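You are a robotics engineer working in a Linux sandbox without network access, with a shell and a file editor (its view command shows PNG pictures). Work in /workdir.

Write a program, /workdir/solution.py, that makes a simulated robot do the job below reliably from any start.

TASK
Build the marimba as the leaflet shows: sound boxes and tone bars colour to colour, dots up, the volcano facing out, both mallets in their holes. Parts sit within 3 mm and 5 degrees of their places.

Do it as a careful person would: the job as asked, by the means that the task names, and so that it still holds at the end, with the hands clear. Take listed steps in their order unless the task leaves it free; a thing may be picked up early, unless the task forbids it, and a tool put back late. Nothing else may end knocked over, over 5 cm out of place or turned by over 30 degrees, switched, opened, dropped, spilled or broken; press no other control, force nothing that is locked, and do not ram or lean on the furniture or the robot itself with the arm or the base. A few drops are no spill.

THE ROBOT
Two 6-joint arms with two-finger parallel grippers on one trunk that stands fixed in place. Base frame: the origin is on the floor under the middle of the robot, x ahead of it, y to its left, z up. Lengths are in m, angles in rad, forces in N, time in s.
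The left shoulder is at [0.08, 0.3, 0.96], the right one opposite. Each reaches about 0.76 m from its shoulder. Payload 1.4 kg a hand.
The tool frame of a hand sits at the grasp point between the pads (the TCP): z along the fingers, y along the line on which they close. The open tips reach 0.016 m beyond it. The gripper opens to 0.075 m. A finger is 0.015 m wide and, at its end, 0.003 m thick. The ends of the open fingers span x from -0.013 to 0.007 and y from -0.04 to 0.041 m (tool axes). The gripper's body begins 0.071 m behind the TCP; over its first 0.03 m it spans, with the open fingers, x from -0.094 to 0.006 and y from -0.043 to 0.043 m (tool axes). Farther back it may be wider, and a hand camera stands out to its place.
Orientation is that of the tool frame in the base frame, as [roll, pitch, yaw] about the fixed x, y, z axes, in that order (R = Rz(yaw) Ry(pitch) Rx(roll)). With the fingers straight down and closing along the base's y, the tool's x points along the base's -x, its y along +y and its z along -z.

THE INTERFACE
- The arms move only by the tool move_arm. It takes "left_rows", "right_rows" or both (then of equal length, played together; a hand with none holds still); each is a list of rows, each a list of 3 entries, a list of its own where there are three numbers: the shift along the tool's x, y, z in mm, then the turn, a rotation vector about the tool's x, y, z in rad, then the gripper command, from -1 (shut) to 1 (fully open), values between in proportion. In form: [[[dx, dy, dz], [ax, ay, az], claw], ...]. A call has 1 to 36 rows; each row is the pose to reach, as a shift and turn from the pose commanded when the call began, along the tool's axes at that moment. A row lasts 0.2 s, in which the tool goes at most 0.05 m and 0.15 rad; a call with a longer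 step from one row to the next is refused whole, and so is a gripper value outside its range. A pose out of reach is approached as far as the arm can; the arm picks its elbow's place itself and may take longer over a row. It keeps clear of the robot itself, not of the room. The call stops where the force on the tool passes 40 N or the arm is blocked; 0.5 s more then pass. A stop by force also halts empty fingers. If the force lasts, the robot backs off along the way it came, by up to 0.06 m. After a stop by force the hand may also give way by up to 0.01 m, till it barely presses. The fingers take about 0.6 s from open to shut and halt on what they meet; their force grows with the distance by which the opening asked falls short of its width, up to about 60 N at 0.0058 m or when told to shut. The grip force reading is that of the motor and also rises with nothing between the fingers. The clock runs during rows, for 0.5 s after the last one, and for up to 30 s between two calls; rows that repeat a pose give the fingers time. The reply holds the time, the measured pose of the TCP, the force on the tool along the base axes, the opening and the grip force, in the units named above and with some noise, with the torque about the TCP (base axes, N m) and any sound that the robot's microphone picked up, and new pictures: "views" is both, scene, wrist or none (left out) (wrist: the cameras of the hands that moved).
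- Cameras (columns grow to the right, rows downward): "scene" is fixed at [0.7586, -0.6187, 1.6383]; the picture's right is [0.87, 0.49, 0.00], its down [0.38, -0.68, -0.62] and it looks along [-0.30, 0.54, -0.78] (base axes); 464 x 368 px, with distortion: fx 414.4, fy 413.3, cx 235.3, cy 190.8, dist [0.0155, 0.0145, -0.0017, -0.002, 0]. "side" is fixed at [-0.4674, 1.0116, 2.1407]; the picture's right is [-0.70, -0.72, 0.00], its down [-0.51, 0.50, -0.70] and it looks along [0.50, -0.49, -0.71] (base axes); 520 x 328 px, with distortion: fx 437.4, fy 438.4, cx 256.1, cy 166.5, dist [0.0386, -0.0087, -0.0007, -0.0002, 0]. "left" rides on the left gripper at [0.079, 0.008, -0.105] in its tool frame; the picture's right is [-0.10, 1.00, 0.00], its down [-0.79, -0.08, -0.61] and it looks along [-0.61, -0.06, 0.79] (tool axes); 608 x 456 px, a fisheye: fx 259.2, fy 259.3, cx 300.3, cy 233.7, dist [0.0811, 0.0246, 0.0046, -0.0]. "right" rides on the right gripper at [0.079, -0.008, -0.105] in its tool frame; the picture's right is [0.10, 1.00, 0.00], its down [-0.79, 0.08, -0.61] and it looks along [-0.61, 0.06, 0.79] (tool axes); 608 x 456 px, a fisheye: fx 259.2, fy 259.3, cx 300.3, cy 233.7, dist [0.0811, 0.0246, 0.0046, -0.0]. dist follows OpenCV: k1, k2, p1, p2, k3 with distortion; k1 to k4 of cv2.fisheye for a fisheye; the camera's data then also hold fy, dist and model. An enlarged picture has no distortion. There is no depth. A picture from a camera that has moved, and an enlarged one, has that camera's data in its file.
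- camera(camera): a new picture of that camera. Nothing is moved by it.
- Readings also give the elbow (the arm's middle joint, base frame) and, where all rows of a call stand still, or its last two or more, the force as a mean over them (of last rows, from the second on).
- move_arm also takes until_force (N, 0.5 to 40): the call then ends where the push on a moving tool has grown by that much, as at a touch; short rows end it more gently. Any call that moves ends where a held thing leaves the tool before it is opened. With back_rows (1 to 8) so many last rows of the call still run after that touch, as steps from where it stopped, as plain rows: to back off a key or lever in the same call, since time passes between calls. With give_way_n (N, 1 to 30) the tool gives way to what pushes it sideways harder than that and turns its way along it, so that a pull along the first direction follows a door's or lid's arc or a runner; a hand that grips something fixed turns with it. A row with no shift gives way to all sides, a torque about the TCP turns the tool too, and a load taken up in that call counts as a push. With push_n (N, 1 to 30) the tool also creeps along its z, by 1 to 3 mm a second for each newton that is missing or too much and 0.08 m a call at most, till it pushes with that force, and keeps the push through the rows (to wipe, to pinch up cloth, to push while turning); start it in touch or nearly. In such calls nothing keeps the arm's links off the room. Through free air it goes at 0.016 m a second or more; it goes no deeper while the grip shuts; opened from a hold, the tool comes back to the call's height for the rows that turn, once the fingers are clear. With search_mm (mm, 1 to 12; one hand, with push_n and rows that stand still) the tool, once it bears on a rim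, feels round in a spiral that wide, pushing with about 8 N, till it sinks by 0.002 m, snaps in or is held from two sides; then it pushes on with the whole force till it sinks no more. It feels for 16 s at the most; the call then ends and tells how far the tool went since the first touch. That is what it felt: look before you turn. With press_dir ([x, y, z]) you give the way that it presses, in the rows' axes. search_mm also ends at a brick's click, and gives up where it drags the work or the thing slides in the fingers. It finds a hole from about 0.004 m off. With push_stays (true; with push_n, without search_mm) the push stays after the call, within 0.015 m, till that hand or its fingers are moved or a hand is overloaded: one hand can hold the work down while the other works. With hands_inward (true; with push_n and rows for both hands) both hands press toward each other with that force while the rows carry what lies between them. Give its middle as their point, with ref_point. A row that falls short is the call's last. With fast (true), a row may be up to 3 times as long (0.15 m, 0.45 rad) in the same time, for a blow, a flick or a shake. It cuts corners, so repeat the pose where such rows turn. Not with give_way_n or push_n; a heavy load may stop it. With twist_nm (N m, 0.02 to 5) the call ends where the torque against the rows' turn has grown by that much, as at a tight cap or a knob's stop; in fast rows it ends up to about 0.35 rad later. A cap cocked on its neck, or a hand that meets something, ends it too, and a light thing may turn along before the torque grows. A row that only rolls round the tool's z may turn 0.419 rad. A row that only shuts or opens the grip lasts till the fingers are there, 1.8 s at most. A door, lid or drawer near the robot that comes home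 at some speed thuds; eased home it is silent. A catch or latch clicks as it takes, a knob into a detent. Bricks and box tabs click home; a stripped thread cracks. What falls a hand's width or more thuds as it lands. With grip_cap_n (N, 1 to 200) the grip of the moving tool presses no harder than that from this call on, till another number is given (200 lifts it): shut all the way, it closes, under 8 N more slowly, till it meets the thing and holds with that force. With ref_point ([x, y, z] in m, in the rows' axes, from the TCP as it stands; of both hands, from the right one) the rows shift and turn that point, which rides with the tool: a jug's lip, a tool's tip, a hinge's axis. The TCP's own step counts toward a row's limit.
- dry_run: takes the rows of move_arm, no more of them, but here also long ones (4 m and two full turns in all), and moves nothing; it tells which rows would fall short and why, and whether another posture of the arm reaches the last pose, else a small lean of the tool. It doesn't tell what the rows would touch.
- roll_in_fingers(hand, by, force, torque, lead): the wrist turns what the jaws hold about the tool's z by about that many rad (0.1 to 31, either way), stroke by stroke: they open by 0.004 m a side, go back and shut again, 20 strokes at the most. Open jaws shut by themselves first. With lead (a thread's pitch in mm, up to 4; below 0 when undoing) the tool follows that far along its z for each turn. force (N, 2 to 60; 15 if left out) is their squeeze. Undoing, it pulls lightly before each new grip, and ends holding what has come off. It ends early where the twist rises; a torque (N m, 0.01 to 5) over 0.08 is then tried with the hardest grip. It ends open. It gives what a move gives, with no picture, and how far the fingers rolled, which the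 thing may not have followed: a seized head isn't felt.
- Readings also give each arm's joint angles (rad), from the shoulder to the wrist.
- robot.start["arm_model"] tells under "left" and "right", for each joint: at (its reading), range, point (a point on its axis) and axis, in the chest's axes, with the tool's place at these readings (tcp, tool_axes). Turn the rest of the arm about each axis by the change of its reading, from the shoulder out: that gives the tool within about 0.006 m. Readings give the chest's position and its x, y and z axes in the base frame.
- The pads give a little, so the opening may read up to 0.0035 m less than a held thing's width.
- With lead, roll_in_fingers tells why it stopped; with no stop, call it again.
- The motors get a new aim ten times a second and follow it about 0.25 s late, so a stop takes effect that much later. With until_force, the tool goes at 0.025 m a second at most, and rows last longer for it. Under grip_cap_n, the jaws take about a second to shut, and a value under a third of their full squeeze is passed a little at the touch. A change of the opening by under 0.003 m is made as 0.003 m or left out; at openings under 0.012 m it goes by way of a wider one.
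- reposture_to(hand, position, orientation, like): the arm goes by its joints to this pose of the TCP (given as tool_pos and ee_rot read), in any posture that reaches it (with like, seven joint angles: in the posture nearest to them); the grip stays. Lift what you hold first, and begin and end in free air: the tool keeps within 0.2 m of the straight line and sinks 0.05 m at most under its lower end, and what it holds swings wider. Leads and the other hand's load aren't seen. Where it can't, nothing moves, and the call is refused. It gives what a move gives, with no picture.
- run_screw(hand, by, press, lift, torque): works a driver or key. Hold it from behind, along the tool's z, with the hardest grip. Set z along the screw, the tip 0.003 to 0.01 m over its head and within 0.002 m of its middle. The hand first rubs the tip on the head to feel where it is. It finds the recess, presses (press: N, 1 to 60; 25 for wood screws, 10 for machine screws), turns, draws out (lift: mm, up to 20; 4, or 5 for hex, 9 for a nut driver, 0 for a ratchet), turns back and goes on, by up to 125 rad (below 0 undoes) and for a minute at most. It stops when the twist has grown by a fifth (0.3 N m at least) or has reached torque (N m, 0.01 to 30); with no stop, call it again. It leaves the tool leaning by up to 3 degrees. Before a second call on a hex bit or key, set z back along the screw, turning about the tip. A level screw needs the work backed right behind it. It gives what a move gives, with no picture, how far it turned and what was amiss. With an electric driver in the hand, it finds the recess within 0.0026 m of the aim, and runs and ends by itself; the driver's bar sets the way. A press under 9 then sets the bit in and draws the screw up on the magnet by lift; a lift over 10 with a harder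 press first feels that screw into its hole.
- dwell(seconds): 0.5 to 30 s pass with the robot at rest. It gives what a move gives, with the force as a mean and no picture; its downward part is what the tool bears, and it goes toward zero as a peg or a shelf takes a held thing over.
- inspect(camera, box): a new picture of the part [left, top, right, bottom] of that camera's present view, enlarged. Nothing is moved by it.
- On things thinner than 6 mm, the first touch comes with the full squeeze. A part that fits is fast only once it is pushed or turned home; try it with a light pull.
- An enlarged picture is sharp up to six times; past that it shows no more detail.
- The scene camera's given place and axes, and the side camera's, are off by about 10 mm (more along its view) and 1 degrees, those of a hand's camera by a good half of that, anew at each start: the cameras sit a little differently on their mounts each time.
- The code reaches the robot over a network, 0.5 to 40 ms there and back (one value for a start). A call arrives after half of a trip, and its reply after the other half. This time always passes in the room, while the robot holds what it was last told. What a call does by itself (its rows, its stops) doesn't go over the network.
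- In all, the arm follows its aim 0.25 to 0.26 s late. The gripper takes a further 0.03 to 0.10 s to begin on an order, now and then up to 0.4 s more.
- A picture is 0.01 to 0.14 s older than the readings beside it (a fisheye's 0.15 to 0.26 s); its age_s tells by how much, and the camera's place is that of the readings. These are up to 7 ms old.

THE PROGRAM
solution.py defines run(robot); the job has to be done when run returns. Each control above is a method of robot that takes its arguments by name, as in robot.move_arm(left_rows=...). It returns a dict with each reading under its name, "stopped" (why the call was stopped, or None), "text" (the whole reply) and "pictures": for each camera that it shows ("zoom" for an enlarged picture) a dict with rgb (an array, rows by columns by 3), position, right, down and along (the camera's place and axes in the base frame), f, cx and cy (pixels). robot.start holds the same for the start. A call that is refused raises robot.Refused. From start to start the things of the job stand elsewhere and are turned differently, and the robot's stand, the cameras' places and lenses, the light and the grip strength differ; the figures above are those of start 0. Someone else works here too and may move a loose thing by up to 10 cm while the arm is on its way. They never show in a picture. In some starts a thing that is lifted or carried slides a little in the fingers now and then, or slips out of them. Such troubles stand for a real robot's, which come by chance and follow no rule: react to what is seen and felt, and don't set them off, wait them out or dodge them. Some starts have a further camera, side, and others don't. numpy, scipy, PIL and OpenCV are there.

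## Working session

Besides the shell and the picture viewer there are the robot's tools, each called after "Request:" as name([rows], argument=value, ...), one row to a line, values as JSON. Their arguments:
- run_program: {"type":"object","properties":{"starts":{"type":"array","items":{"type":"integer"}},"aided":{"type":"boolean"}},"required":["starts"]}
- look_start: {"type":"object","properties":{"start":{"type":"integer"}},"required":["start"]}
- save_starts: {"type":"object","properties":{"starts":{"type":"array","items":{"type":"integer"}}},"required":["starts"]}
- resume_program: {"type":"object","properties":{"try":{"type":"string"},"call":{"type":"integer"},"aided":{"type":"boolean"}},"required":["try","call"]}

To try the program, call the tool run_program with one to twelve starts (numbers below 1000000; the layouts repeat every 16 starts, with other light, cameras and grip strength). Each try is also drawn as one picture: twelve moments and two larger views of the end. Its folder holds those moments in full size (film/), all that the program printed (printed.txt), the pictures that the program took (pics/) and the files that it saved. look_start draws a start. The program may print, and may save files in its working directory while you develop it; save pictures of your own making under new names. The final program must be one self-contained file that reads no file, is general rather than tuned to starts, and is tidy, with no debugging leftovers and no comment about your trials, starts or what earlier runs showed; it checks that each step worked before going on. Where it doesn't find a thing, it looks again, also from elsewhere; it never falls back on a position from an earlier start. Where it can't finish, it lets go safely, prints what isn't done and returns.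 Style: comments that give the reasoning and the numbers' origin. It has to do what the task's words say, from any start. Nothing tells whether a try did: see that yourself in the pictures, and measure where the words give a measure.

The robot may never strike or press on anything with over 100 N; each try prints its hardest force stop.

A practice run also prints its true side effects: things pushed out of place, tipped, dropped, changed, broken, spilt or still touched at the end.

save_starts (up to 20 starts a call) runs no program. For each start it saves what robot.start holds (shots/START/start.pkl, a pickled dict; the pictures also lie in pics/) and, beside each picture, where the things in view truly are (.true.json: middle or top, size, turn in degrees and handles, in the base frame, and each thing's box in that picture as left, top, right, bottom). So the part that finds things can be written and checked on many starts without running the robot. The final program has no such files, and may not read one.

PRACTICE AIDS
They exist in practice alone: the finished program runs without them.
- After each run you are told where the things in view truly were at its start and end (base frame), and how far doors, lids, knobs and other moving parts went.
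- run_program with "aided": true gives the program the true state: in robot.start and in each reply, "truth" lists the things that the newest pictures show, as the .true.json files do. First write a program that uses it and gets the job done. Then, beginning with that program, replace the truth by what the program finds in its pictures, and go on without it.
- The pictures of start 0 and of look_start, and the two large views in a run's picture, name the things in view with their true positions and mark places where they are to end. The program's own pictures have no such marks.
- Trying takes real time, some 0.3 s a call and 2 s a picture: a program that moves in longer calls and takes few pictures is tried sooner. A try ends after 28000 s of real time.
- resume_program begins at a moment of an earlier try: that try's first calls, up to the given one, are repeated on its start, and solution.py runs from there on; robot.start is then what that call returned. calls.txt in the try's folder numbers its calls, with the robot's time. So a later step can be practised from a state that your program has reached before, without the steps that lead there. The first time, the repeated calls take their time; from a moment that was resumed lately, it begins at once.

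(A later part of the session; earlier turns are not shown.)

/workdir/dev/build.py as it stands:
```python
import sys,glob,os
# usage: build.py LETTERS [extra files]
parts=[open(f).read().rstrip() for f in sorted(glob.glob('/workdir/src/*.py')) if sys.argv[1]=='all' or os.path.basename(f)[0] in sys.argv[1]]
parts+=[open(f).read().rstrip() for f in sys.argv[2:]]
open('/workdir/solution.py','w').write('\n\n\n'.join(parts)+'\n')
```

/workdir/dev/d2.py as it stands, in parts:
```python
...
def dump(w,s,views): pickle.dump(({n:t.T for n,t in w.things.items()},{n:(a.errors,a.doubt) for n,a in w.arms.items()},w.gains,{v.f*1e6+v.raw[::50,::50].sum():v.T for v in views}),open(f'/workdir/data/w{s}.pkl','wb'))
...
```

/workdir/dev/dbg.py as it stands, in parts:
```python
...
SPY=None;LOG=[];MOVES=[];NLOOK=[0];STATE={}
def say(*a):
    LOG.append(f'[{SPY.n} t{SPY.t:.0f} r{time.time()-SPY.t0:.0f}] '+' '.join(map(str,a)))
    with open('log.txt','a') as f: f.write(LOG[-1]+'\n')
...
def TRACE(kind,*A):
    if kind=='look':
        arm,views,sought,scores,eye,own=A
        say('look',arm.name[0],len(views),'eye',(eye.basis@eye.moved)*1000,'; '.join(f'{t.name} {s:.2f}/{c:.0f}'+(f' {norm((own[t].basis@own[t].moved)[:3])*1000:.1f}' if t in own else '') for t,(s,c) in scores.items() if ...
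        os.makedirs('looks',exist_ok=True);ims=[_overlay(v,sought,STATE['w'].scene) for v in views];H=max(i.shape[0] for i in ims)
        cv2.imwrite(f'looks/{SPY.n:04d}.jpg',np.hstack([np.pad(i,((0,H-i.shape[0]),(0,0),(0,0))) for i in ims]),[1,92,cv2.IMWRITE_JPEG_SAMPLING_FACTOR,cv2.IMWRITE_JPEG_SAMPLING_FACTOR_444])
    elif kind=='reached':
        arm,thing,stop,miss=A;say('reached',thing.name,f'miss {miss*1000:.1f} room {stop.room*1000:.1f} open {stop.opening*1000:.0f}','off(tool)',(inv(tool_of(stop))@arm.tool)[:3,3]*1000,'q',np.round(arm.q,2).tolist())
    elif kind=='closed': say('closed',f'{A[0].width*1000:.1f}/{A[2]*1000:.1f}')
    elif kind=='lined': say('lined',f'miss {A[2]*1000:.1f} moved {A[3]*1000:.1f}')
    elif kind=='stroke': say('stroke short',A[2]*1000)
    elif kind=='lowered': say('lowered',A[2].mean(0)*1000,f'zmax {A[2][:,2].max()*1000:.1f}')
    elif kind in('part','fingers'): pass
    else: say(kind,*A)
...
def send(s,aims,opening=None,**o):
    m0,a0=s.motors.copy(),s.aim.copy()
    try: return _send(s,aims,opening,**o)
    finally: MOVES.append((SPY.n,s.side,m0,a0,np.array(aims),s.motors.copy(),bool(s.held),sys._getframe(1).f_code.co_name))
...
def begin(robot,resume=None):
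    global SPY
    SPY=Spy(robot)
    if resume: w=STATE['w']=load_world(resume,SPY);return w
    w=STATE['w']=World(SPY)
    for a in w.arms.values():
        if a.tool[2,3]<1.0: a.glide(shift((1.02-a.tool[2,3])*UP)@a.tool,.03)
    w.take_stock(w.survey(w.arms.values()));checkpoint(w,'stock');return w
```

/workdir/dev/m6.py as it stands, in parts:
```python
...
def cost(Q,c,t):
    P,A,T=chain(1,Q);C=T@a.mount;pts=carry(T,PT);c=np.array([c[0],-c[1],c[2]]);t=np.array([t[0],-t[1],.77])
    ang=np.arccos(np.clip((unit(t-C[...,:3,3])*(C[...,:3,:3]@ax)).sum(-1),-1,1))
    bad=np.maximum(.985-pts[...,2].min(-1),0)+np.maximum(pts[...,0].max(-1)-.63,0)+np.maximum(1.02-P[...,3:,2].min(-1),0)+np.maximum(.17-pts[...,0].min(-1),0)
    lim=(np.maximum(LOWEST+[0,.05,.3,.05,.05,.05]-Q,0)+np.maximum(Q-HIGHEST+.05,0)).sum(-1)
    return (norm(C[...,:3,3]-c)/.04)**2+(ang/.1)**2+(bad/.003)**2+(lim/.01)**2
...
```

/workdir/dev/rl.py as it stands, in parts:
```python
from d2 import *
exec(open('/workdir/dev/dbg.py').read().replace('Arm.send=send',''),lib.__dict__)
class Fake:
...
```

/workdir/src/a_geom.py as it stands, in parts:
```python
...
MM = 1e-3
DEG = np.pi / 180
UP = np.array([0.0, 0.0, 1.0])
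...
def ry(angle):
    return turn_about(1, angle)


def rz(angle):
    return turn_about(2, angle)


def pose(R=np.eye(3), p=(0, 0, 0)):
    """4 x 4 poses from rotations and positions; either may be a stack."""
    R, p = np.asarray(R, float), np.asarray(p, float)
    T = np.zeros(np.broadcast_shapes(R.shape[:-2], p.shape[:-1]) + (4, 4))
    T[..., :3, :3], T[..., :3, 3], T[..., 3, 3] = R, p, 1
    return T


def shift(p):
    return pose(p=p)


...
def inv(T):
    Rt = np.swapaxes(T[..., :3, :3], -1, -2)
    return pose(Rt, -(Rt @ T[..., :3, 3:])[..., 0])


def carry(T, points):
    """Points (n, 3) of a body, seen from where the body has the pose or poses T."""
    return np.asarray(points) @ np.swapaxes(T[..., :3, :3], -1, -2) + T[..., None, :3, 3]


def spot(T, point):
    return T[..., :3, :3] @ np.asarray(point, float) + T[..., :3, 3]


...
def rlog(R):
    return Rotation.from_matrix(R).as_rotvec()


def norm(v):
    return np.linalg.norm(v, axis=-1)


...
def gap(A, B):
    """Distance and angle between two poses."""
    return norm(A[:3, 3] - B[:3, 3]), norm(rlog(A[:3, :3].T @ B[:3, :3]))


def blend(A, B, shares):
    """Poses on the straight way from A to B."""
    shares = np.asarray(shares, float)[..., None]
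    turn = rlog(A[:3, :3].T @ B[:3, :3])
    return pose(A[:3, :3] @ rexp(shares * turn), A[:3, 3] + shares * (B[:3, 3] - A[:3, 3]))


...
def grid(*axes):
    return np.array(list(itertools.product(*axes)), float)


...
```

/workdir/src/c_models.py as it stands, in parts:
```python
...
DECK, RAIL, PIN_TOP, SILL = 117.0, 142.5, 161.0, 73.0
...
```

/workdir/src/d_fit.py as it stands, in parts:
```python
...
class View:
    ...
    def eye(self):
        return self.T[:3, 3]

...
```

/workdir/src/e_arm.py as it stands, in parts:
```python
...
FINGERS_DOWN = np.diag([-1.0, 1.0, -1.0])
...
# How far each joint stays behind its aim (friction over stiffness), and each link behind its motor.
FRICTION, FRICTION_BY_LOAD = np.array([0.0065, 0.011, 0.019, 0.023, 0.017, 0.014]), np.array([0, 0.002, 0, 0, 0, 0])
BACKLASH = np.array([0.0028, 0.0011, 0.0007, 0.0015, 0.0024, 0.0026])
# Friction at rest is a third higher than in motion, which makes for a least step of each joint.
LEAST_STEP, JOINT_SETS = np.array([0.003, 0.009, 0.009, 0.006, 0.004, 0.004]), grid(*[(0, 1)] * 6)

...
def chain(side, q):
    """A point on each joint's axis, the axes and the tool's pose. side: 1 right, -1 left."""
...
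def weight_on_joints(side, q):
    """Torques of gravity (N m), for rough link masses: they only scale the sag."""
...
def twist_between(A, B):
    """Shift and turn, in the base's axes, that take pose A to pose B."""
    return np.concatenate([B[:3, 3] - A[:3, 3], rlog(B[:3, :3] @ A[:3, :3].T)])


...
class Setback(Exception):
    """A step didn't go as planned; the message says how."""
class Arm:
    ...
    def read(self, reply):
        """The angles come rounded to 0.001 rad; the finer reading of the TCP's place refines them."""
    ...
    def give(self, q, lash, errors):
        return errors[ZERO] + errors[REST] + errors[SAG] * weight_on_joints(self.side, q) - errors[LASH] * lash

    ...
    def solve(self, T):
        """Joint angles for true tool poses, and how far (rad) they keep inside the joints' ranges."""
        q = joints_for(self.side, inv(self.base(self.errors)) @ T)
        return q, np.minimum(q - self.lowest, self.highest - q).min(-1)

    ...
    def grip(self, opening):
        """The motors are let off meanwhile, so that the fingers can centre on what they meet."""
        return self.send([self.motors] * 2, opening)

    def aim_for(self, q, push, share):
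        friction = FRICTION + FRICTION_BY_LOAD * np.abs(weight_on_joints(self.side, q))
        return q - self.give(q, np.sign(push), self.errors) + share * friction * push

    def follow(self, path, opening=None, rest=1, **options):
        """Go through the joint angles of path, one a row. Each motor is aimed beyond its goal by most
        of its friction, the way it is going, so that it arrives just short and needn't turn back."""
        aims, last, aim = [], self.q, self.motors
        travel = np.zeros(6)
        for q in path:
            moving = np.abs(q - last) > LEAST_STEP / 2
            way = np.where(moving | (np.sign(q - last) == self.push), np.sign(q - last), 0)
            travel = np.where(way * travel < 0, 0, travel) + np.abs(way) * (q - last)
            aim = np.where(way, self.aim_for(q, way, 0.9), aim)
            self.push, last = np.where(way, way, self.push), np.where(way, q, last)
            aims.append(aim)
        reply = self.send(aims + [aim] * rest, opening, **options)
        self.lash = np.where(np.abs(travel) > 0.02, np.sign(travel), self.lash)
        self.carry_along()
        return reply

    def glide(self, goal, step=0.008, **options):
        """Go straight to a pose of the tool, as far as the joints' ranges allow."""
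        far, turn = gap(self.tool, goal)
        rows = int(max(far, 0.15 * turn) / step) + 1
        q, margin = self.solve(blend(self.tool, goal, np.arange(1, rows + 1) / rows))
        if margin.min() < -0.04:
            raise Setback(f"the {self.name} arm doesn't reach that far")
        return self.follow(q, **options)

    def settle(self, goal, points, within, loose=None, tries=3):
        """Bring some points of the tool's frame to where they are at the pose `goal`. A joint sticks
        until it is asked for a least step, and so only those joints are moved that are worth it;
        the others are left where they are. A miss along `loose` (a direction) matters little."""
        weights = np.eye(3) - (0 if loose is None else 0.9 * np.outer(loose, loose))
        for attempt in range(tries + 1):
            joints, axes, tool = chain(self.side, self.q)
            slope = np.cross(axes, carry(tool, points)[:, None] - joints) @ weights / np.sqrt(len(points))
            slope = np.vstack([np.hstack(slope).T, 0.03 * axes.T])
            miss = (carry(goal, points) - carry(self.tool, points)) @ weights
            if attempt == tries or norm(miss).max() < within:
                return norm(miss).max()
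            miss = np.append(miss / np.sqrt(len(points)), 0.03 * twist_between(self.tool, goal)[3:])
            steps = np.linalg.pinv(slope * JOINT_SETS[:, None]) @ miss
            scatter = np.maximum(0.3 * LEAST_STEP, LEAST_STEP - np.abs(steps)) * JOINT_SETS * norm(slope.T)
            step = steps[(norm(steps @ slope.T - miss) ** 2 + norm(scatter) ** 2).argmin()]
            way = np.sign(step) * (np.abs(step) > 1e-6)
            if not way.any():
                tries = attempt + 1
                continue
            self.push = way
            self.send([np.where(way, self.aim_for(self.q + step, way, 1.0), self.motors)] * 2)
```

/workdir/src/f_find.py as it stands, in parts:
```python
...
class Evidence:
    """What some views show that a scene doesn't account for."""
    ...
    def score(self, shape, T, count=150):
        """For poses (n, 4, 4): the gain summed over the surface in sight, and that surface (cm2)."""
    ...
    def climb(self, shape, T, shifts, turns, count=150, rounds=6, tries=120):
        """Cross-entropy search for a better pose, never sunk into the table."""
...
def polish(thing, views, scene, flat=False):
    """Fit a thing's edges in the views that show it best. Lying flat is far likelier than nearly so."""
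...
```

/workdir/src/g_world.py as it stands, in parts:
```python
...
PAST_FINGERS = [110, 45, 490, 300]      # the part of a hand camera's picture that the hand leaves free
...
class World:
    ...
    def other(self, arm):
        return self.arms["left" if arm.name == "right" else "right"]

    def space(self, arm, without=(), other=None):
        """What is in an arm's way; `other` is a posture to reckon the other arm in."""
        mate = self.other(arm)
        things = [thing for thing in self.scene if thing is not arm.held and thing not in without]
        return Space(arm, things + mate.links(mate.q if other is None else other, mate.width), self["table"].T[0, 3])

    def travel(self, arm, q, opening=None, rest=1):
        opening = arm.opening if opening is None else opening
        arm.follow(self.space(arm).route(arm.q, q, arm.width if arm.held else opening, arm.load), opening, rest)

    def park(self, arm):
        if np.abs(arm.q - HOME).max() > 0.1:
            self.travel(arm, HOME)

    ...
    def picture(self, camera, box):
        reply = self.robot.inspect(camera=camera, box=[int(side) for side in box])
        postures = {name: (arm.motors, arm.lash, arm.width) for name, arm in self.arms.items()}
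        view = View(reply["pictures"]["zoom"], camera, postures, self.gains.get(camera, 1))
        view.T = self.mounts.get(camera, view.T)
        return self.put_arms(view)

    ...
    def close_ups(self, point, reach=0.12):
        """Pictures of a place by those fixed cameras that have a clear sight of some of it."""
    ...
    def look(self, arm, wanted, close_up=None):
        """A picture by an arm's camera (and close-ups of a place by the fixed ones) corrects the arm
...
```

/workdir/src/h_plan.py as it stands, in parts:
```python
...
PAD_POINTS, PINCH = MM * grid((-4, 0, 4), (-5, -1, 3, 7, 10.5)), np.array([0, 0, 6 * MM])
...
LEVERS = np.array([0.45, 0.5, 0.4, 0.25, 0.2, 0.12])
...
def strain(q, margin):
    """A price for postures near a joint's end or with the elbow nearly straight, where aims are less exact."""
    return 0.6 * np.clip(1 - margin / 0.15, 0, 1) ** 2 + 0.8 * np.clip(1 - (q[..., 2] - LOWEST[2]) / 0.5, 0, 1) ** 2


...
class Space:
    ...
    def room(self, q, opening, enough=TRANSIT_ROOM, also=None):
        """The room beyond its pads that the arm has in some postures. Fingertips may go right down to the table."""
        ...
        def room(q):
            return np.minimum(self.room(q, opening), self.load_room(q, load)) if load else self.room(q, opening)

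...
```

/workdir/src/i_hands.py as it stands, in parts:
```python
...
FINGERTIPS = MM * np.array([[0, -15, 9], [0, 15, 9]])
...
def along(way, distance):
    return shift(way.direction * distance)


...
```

```bash
cd /workdir; python - <<'EOF'
p='/workdir/src/e_arm.py';s=open(p).read()
i=s.index('    def glide(')
s=s[:i]+'''    def glide(self, goal, step=0.008, **options):
        """Go straight to a pose of the tool, ever slower at the end, or the joints would overshoot and stick."""
        far, turn = gap(self.tool, goal)
        far, left = max(far, 0.15 * turn, 2 * MM), np.append(0, np.cumsum(np.minimum(MM * 2.0 ** np.arange(99), step)))
        left = left[:np.searchsorted(left, far) + 1]
        q, margin = self.solve(blend(self.tool, goal, 1 - left[-2::-1] / left[-1]))
        if margin.min() < -0.04:
            raise Setback(f"the {self.name} arm doesn't reach that far")
        return self.follow(q, **options)

    def settle(self, goal, points, within, loose=None, tries=3):
        """Bring some points of the tool's frame to where they are at the pose `goal`; gives the miss. A joint
        sticks until it is asked for a least step, so only those are moved that are worth it, and one that
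        stayed stuck is pushed harder. A miss along `loose` (a direction) doesn't count."""
        weights, share = np.eye(3) - (0 if loose is None else np.outer(loose, loose)), np.ones(6)
        while True:
            joints, axes, tool = chain(self.side, self.q)
            slope = np.cross(axes, carry(tool, points)[:, None] - joints) @ weights / np.sqrt(len(points))
            slope = np.vstack([np.hstack(slope).T, 0.02 * axes.T])
            misses = (carry(goal, points) - carry(self.tool, points)) @ weights
            wanted = np.append(misses / np.sqrt(len(points)), 0.02 * twist_between(self.tool, goal)[3:])
            steps = np.linalg.pinv(slope * JOINT_SETS[:, None]) @ wanted * JOINT_SETS
            scatter = np.maximum(0.35 * LEAST_STEP, LEAST_STEP - np.abs(steps)) * JOINT_SETS * norm(slope.T)
            step = steps[(norm(steps @ slope.T - wanted) ** 2 + norm(scatter) ** 2 + norm(steps * LEVERS / 8) ** 2).argmin()]
            if not tries or not step.any() or norm(misses).max() < within:
                return norm(misses).max()
            before, self.push, tries = self.motors, np.sign(step), tries - 1
            self.send([np.where(step, self.aim_for(self.q + part * step, self.push, share), before) for part in (0, 0.5, 1)])
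            share = np.where(np.abs(self.motors - before) < 0.25 * np.abs(step), share + 0.17, 1)

    def haul(self, goal, step=0.01):
        """Drag something along. The joints give under the load, so each aim is put on by what the last fell short."""
        extra, count = np.zeros(6), int(gap(self.tool, goal)[0] / step) + 1
        for q in self.solve(blend(self.tool, goal, np.minimum(np.arange(1, count + 3) / count, 1)))[0]:
            reply = self.follow(np.linspace(self.q + extra, q + extra, 4)[1:])
            extra = np.clip(extra + 0.8 * (q - self.q), -MOST_STRAIN, MOST_STRAIN)
            TRACE('haul', (q - self.q) * 1000, extra * 1000, reply[self.name + '_force'], reply[self.name + '_moment'])
'''
s=s.replace("LEAST_STEP, JOINT_SETS = np.array([0.003, 0.009, 0.009, 0.006, 0.004, 0.004]), grid(*[(0, 1)] * 6)","LEAST_STEP, JOINT_SETS = np.array([0.003, 0.012, 0.011, 0.007, 0.004, 0.006]), grid(*[(0, 1)] * 6)\nMOST_STRAIN = np.array([0.1, 0.1, 0.1, 0.25, 0.25, 0.2])")
s=s.replace('''        friction = FRICTION + FRICTION_BY_LOAD * np.abs(weight_on_joints(self.side, q))
        return q - self.give(q, np.sign(push), self.errors) + share * friction * push
''','''        weight = weight_on_joints(self.side, q)
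        return (q - self.give(q, push, self.errors) - DROOP * weight
                + share * (FRICTION + FRICTION_BY_LOAD * np.abs(weight)) * push)
''').replace('''np.array([0.0065, 0.011, 0.019, 0.023, 0.017, 0.014]), np.array([0, 0.002, 0, 0, 0, 0])
''','''np.array([0.007, 0.011, 0.019, 0.023, 0.016, 0.014]), np.array([0, 0.0018, 0, 0, 0, 0])
DROOP = np.array([0, 0.0004, 0.0006, 0, 0, 0])
''').replace("moving = np.abs(q - last) > LEAST_STEP / 2","moving = np.abs(q - last) > LEAST_STEP / 3").replace("self.aim_for(q, way, 0.9)","self.aim_for(q, way, 0.95)")
open(p,'w').write(s)
p='/workdir/dev/dbg.py';s=open(p).read()
s=s.replace("        if a.tool[2,3]<1.0: a.glide(shift((1.02-a.tool[2,3])*UP)@a.tool,.03)","        if a.tool[2,3]<1.0: a.follow(np.clip(a.solve(shift(np.outer(np.linspace(0,1.02-a.tool[2,3],6)[1:],UP))@a.tool)[0],a.lowest,a.highest))")
s=s.replace("        os.makedirs('looks',exist_ok=True);","        os.makedirs('looks',exist_ok=True);pickle.dump(({n:t.T for n,t in STATE['w'].things.items()},[(v.camera,v.T,v.f,v.centre,[l.T for l in v.riders],[l.T for l in v.others],v.raw[::40,::40].sum()) for v in views],STATE['w'].gains),open(f'looks/{SPY.n:04d}.pkl','wb'));")
open(p,'w').write(s)
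EOF
cat > dev/y2.py <<'EOF'
RS=np.array([rz(a)@ry(t)@rz(r-a)@FINGERS_DOWN for t in np.array([0,15,28,38,46,53,60])*DEG for a in np.arange(0,360,15)*DEG*(t>0) for r in np.arange(0,360,30)*DEG])
TIP=MM*grid((-4.6,6),(-3,3),(12,))
def press(w,arm,t,local,move,depth,also=()):
    w.park(w.other(arm));P=spot(t.T,local)
    c=TIP@np.swapaxes(RS,1,2);low=c[np.arange(len(c)),c[...,2].argmin(1)];T=pose(RS,P-low)
    sp=w.space(arm,[t,*also]);cost=np.zeros(len(T))
    for d in (np.zeros(3),move,UP*.03):
        q,m=arm.solve(shift(d)@T);cost+=strain(q,m)+100*(m<.02)+np.maximum(0,1-sp.room(q,0.)/.014)*3
    cost+=(1+T[:,2,2])
    k=cost.argmin();say('PRESS',t.name,cost[k],np.degrees(np.arccos(-T[k,2,2])));rel=T[k][:3,3]-P
    w.travel(arm,arm.solve(shift(UP*.03)@T[k])[0],0.);w.look(arm,[t]);T0=t.T.copy()
    tool=pose(RS[k],spot(t.T,local)+rel);arm.glide(shift(UP*.006)@tool);arm.settle(tool,FINGERTIPS,.001,UP)
    r=arm.glide(shift(-UP*depth)@tool);say('down',(arm.tool-tool)[:3,3]*1000,r[arm.name+'_force'],'lag',(arm.aim-arm.motors)*1000)
    q=arm.solve(shift(np.outer(np.linspace(0,1,int(norm(move)/.005)+2)[1:],move)-UP*depth)@tool)[0]
    r=arm.follow(q);say('dragged',(arm.tool-tool)[:3,3]*1000,r[arm.name+'_force'],'lag',(arm.aim-arm.motors)*1000)
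    went=(arm.tool-tool)[:3,3]*[1,1,0];arm.glide(shift(UP*.03)@arm.tool)
    views=[w.picture(arm.name,PAST_FINGERS)]+w.close_ups(t.centre);ev=Evidence(views,[x for x in w.scene if x is not t])
    G=np.array([shift(went*f+P)@pose(rz(a))@shift(-P)@T0 for f in np.linspace(0,1,11) for a in np.arange(-40,41,8)*DEG]);t.T=ev.climb(t.shape,G[ev.score(t.shape,G)[0].argmax()],(.004,.004,0),(0,0,.08))
    polish(t,views,w.scene,True);w.look(arm,[t]);say('RESULT',t.name,'hand',went*1000,'part',(spot(t.T,local)-spot(T0,local))*1000,'turn',rlog(t.T[:3,:3]@T0[:3,:3].T)/DEG)
def slide(w,arm,t,local,width,move):
    w.park(w.other(arm));T=np.array([t.T@shift(local)@pose(rz(a)@FINGERS_DOWN)@shift(-PINCH) for a in (0,np.pi)]);q,m=arm.solve(T);tool=T[m.argmax()];rel=inv(t.T)@tool
    w.travel(arm,arm.solve(shift(UP*.05)@tool)[0],width+.014);w.look(arm,[t]);T0=t.T.copy();tool=t.T@rel
    arm.glide(shift(UP*.02)@tool);arm.settle(tool,FINGERTIPS,.001,UP);arm.glide(tool);arm.grip(0);say('closed',arm.width*1000)
    arm.haul(shift(move)@arm.tool);arm.grip(width+.014);went=(arm.tool-tool)[:3,3]*[1,1,0];arm.glide(shift(UP*.05)@arm.tool)
    t.T=shift(went)@t.T;t.doubt=.005;w.look(arm,[t],t.centre);w.look(arm,[t],t.centre)
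    say('RESULT',t.name,'hand',went*1000,'part',(spot(t.T,local)-spot(T0,local))*1000,'turn',rlog(t.T[:3,:3]@T0[:3,:3].T)/DEG)
def run(robot):
    w=begin(robot,'/workdir/runs/011_start7/ck/0052.pkl');L,R=w.arms.values()
    t=w['teal bar'];press(w,L,t,[0,0,.006],np.array([0,.06,0]),.012)
    press(w,L,t,[0,.04*np.sign(t.T[1,1]),.006],np.array([-.04,.03,0]),.02)
    t=w['red box'];up=t.T[2,:3].round();press(w,R,t,up*[.015,.023,0]+[0,0,.05],np.array([.01,-.025,0]),.012)
    slide(w,L,w['frame'],MM*np.array([-46,0,DECK-4]),.0166,np.array([.03,0,0]))
    slide(w,L,w['rack'],MM*np.array([-150,0,44]),.0184,np.array([.012,0,0]))
    print('\n'.join(l[:170] for l in LOG if 'look' not in l))
EOF
python dev/build.py all dev/dbg.py dev/y2.py
```

```text
(no output)
```

Request:
resume_program(try="011_start7", call=52)

```text
start 7: the program crashed; ended at 151 s after 51 calls; force stops 0; side effects: mar frame is still touched; picture: runs/012_start7/film.png
truly, at the start (base frame, m): marimba frame middle [0.418, 0.009, 0.82], turned -90.0 degrees; red sound box middle [0.339, -0.261, 0.754], turned -48.0 degrees; red dotted tone bar middle [0.408, 0.37, 0.746], turned -1.0 degrees; orange sound box middle [0.216, 0.071, 0.804], turned -90.0 degrees; orange dotted tone bar middle [0.391, -0.477, 0.746], turned 29.0 degrees; yellow sound box middle [0.304, -0.096, 0.768], turned -76.0 degrees; yellow dotted tone bar middle [0.255, 0.413, 0.746], turned 1.0 degrees; green sound box middle [0.29, 0.241, 0.754], turned -90.0 degrees; green dotted tone bar middle [0.286, -0.344, 0.746], turned 14.0 degrees; teal sound box middle [0.287, -0.014, 0.754], turned -59.0 degrees; teal dotted tone bar middle [0.672, 0.114, 0.746], turned -4.0 degrees; blue sound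 box middle [0.216, -0.129, 0.79], turned -90.0 degrees; blue dotted tone bar middle [0.478, -0.3, 0.746], turned -125.0 degrees; purple sound box middle [0.334, 0.325, 0.754], turned -38.0 degrees; purple dotted tone bar middle [0.199, -0.358, 0.746], turned 14.0 degrees; pink sound box middle [0.216, -0.029, 0.783], turned -90.0 degrees
truly, at the end (base frame, m): marimba frame middle [0.418, 0.009, 0.82], turned -90.0 degrees; red sound box middle [0.343, -0.269, 0.754], turned -48.0 degrees; red dotted tone bar middle [0.408, 0.37, 0.746], turned -1.0 degrees; orange sound box middle [0.216, 0.071, 0.804], turned -90.0 degrees; orange dotted tone bar middle [0.391, -0.477, 0.746], turned 29.0 degrees; yellow sound box middle [0.304, -0.096, 0.768], turned -76.0 degrees; yellow dotted tone bar middle [0.255, 0.413, 0.746], turned 1.0 degrees; green sound box middle [0.29, 0.241, 0.754], turned -90.0 degrees; green dotted tone bar middle [0.286, -0.344, 0.746], turned 14.0 degrees; teal sound box middle [0.287, -0.014, 0.754], turned -59.0 degrees; teal dotted tone bar middle [0.662, 0.169, 0.746], turned 2.0 degrees; blue sound box middle [0.216, -0.129, 0.79], turned -90.0 degrees; blue dotted tone bar middle [0.478, -0.3, 0.746], turned -125.0 degrees; purple sound box middle [0.334, 0.325, 0.754], turned -38.0 degrees; purple dotted tone bar middle [0.199, -0.358, 0.746], turned 14.0 degrees; pink sound box middle [0.216, -0.029, 0.783], turned -90.0 degrees
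Traceback (most recent call last):
  File "solution.py", line 2144, in run
    slide(w,L,w['frame'],MM*np.array([-46,0,DECK-4]),.0166,np.array([.03,0,0]))
    ~~~~~^^^^^^^^^^^^^^^^^^^^^^^^^^^^^^^^^^^^^^^^^^^^^^^^^^^^^^^^^^^^^^^^^^^^^^
  File "solution.py", line 2136, in slide
    arm.haul(shift(move)@arm.tool);arm.grip(width+.014);went=(arm.tool-tool)[:3,3]*[1,1,0];arm.glide(shift(UP*.05)@arm.tool)
                                                                                           ~~~~~~~~~^^^^^^^^^^^^^^^^^^^^^^^^
  File "solution.py", line 1051, in glide
    raise Setback(f"the {self.name} arm doesn't reach that far")
<run_path>.Setback: the left arm doesn't reach that far
```

```bash
cd /workdir && wc -l src/*.py dev/*.py
```

```text
   113 src/a_geom.py
   205 src/b_shape.py
   148 src/c_models.py
   306 src/d_fit.py
   300 src/e_arm.py
   180 src/f_find.py
   362 src/g_world.py
   257 src/h_plan.py
   161 src/i_hands.py
     5 dev/build.py
    44 dev/c1.py
    24 dev/c10.py
    25 dev/c11.py
     6 dev/c2.py
    28 dev/c3.py
    32 dev/c4.py
    17 dev/c5.py
    16 dev/c6.py
    13 dev/c7.py
     9 dev/c8.py
    25 dev/c9.py
    49 dev/d1.py
    48 dev/d2.py
    21 dev/d3.py
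    30 dev/d4.py
    60 dev/dbg.py
    15 dev/draw.py
    11 dev/f1.py
    14 dev/g1.py
    37 dev/kin.py
    29 dev/lib.py
    23 dev/m1.py
    25 dev/m2.py
    40 dev/m3.py
    20 dev/m4.py
    26 dev/m5.py
    22 dev/m6.py
    12 dev/mont.py
    17 dev/o1.py
    16 dev/o2.py
    10 dev/p1.py
    21 dev/p2.py
    30 dev/p3.py
    84 dev/pmodels.py
     9 dev/rl.py
     9 dev/spy.py
    20 dev/stitch.py
    30 dev/survey_base.py
     7 dev/t.py
    15 dev/top.py
    59 dev/tri.py
     6 dev/truth.py
    38 dev/x1.py
    30 dev/x2.py
    23 dev/x3.py
    28 dev/y1.py
    34 dev/y2.py
  3244 total
```

```bash
cd /workdir && cat runs/012_start7/log.txt | tail -120; cat dev/y2.py
```

```text
[52 t0 r0] PRESS teal bar 0.2119892463932781 38.00000000000001
[55 t80 r9] look l 1 eye [ 0.7 -0.1  1.4 -0.3 -3.2 -0.2] 
[58 t85 r14] down [ 5.7 -1.8  0.1] [-11.4, 3.7, 4.6] lag [ -7.4  41.7 -13.6 -17.1 -17.6  -0. ]
[59 t89 r19] dragged [10.6 53.6  1.5] [11.9, -2.4, -3.1] lag [ -9.4 -30.8  28.3   8.2   0.4  -5.2]
[64 t91 r26] look l 1 eye [ 0.2 -0.5 -0.8 -0.   1.5 -0.1] 
[64 t91 r26] RESULT teal bar hand [10.6 53.6  0. ] part [ 5.3 36.7  0. ] turn [-0.   0.   1.2]
[64 t91 r26] PRESS teal bar 0.11821899922529097 27.999999999999996
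[66 t94 r31] look l 1 eye [ 0.3 -0.2  0.4 -0.4 -1.2 -0.2] 
[69 t99 r37] down [10.7 -0.6  0.6] [-12.4, 4.3, 5.6] lag [-0.4 50.4 -9.3 -7.4 -0.8 17.2]
[70 t102 r40] dragged [-23.8  23.8   0.5] [9.5, -4.3, -0.6] lag [-10.4 -15.9  23.1  29.1 -15.1  -2.4]
[75 t104 r47] look l 1 eye [ 0.1 -0.2 -0.2 -0.2  0.3 -0.2] 
[75 t104 r47] RESULT teal bar hand [-23.8  23.8   0. ] part [-18.2  17.5   0. ] turn [-0.   0.   5.1]
[77 t110 r54] PRESS red box 0.0 0.0
[79 t114 r60] look r 1 eye [ 0.   0.  -0.6  1.7  1.2  0.1] frame 0.76/183 0.5
[83 t121 r67] down [-0.1  0.   0.6] [1.6, -1.0, 11.5] lag [ -1.8  53.2  27.2 -65.2  -0.1 -17. ]
[84 t123 r69] dragged [  5.  -11.4   0.5] [-6.8, 4.8, 9.8] lag [-19.8  41.4   0.9 -51.6  53.7 -32.2]
[88 t125 r76] look r 1 eye [ 0.5  0.3 -0.7  2.5 -1.5  1.4] frame 0.72/209 0.5
[88 t125 r76] RESULT red box hand [  5.  -11.4   0. ] part [ 3.4 -8.9  0. ] turn [ 0.  -0.  -0.3]
[91 t135 r87] look l 1 eye [-0.5  0.2 -0.9  0.4  4.5 -0.3] frame 0.89/312 0.1; rack 0.14/72 1.0; pink box 0.52/62 1.1
[96 t142 r95] closed 0.0
[97 t144 r97] haul [-2.9  5.9 -8.6  3.3  0.1  1.8] [-2.3  4.7 -6.9  2.6  0.1  1.4] [-9.9, 4.8, -0.6] [-0.07, -0.09, 0.05]
[98 t145 r99] haul [-0.4 -0.3  1.2 -4.4  0.2 -1.8] [-2.7  4.5 -5.9 -0.9  0.3 -0. ] [-10.1, 6.6, -2.4] [-0.05, -0.09, 0.05]
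[99 t146 r101] haul [ 0.6 -6.3 13.1 -7.6  0.3 -1.1] [-2.2 -0.6  4.5 -7.   0.5 -0.9] [-10.8, 7.2, -2.4] [-0.07, -0.06, 0.09]
[100 t148 r102] haul [-0.6  5.3 -7.6  4.5  0.5  1.6] [-2.7  3.6 -1.6 -3.4  0.9  0.4] [-10.6, 6.0, -1.6] [-0.09, -0.06, 0.08]
[101 t149 r104] haul [ 0.3 -3.5  8.4 -1.9 -0.6  0.1] [-2.5  0.8  5.1 -4.9  0.5  0.5] [-8.4, 4.5, -1.7] [-0.16, -0.03, -0.09]
[102 t150 r105] haul [ 0.8 -3.6  7.8  0.2 -1.8 -4.9] [-1.8 -2.  11.3 -4.8 -1.  -3.4] [8.7, -7.6, 6.2] [0.01, 0.12, -0.07]
RS=np.array([rz(a)@ry(t)@rz(r-a)@FINGERS_DOWN for t in np.array([0,15,28,38,46,53,60])*DEG for a in np.arange(0,360,15)*DEG*(t>0) for r in np.arange(0,360,30)*DEG])
TIP=MM*grid((-4.6,6),(-3,3),(12,))
def press(w,arm,t,local,move,depth,also=()):
    w.park(w.other(arm));P=spot(t.T,local)
    c=TIP@np.swapaxes(RS,1,2);low=c[np.arange(len(c)),c[...,2].argmin(1)];T=pose(RS,P-low)
    sp=w.space(arm,[t,*also]);cost=np.zeros(len(T))
    for d in (np.zeros(3),move,UP*.03):
        q,m=arm.solve(shift(d)@T);cost+=strain(q,m)+100*(m<.02)+np.maximum(0,1-sp.room(q,0.)/.014)*3
    cost+=(1+T[:,2,2])
    k=cost.argmin();say('PRESS',t.name,cost[k],np.degrees(np.arccos(-T[k,2,2])));rel=T[k][:3,3]-P
    w.travel(arm,arm.solve(shift(UP*.03)@T[k])[0],0.);w.look(arm,[t]);T0=t.T.copy()
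    tool=pose(RS[k],spot(t.T,local)+rel);arm.glide(shift(UP*.006)@tool);arm.settle(tool,FINGERTIPS,.001,UP)
    r=arm.glide(shift(-UP*depth)@tool);say('down',(arm.tool-tool)[:3,3]*1000,r[arm.name+'_force'],'lag',(arm.aim-arm.motors)*1000)
    q=arm.solve(shift(np.outer(np.linspace(0,1,int(norm(move)/.005)+2)[1:],move)-UP*depth)@tool)[0]
    r=arm.follow(q);say('dragged',(arm.tool-tool)[:3,3]*1000,r[arm.name+'_force'],'lag',(arm.aim-arm.motors)*1000)
    went=(arm.tool-tool)[:3,3]*[1,1,0];arm.glide(shift(UP*.03)@arm.tool)
    views=[w.picture(arm.name,PAST_FINGERS)]+w.close_ups(t.centre);ev=Evidence(views,[x for x in w.scene if x is not t])
    G=np.array([shift(went*f+P)@pose(rz(a))@shift(-P)@T0 for f in np.linspace(0,1,11) for a in np.arange(-40,41,8)*DEG]);t.T=ev.climb(t.shape,G[ev.score(t.shape,G)[0].argmax()],(.004,.004,0),(0,0,.08))
    polish(t,views,w.scene,True);w.look(arm,[t]);say('RESULT',t.name,'hand',went*1000,'part',(spot(t.T,local)-spot(T0,local))*1000,'turn',rlog(t.T[:3,:3]@T0[:3,:3].T)/DEG)
def slide(w,arm,t,local,width,move):
    w.park(w.other(arm));T=np.array([t.T@shift(local)@pose(rz(a)@FINGERS_DOWN)@shift(-PINCH) for a in (0,np.pi)]);q,m=arm.solve(T);tool=T[m.argmax()];rel=inv(t.T)@tool
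    w.travel(arm,arm.solve(shift(UP*.05)@tool)[0],width+.014);w.look(arm,[t]);T0=t.T.copy();tool=t.T@rel
    arm.glide(shift(UP*.02)@tool);arm.settle(tool,FINGERTIPS,.001,UP);arm.glide(tool);arm.grip(0);say('closed',arm.width*1000)
    arm.haul(shift(move)@arm.tool);arm.grip(width+.014);went=(arm.tool-tool)[:3,3]*[1,1,0];arm.glide(shift(UP*.05)@arm.tool)
    t.T=shift(went)@t.T;t.doubt=.005;w.look(arm,[t],t.centre);w.look(arm,[t],t.centre)
    say('RESULT',t.name,'hand',went*1000,'part',(spot(t.T,local)-spot(T0,local))*1000,'turn',rlog(t.T[:3,:3]@T0[:3,:3].T)/DEG)
def run(robot):
    w=begin(robot,'/workdir/runs/011_start7/ck/0052.pkl');L,R=w.arms.values()
    t=w['teal bar'];press(w,L,t,[0,0,.006],np.array([0,.06,0]),.012)
    press(w,L,t,[0,.04*np.sign(t.T[1,1]),.006],np.array([-.04,.03,0]),.02)
    t=w['red box'];up=t.T[2,:3].round();press(w,R,t,up*[.015,.023,0]+[0,0,.05],np.array([.01,-.025,0]),.012)
    slide(w,L,w['frame'],MM*np.array([-46,0,DECK-4]),.0166,np.array([.03,0,0]))
    slide(w,L,w['rack'],MM*np.array([-150,0,44]),.0184,np.array([.012,0,0]))
    print('\n'.join(l[:170] for l in LOG if 'look' not in l))
```

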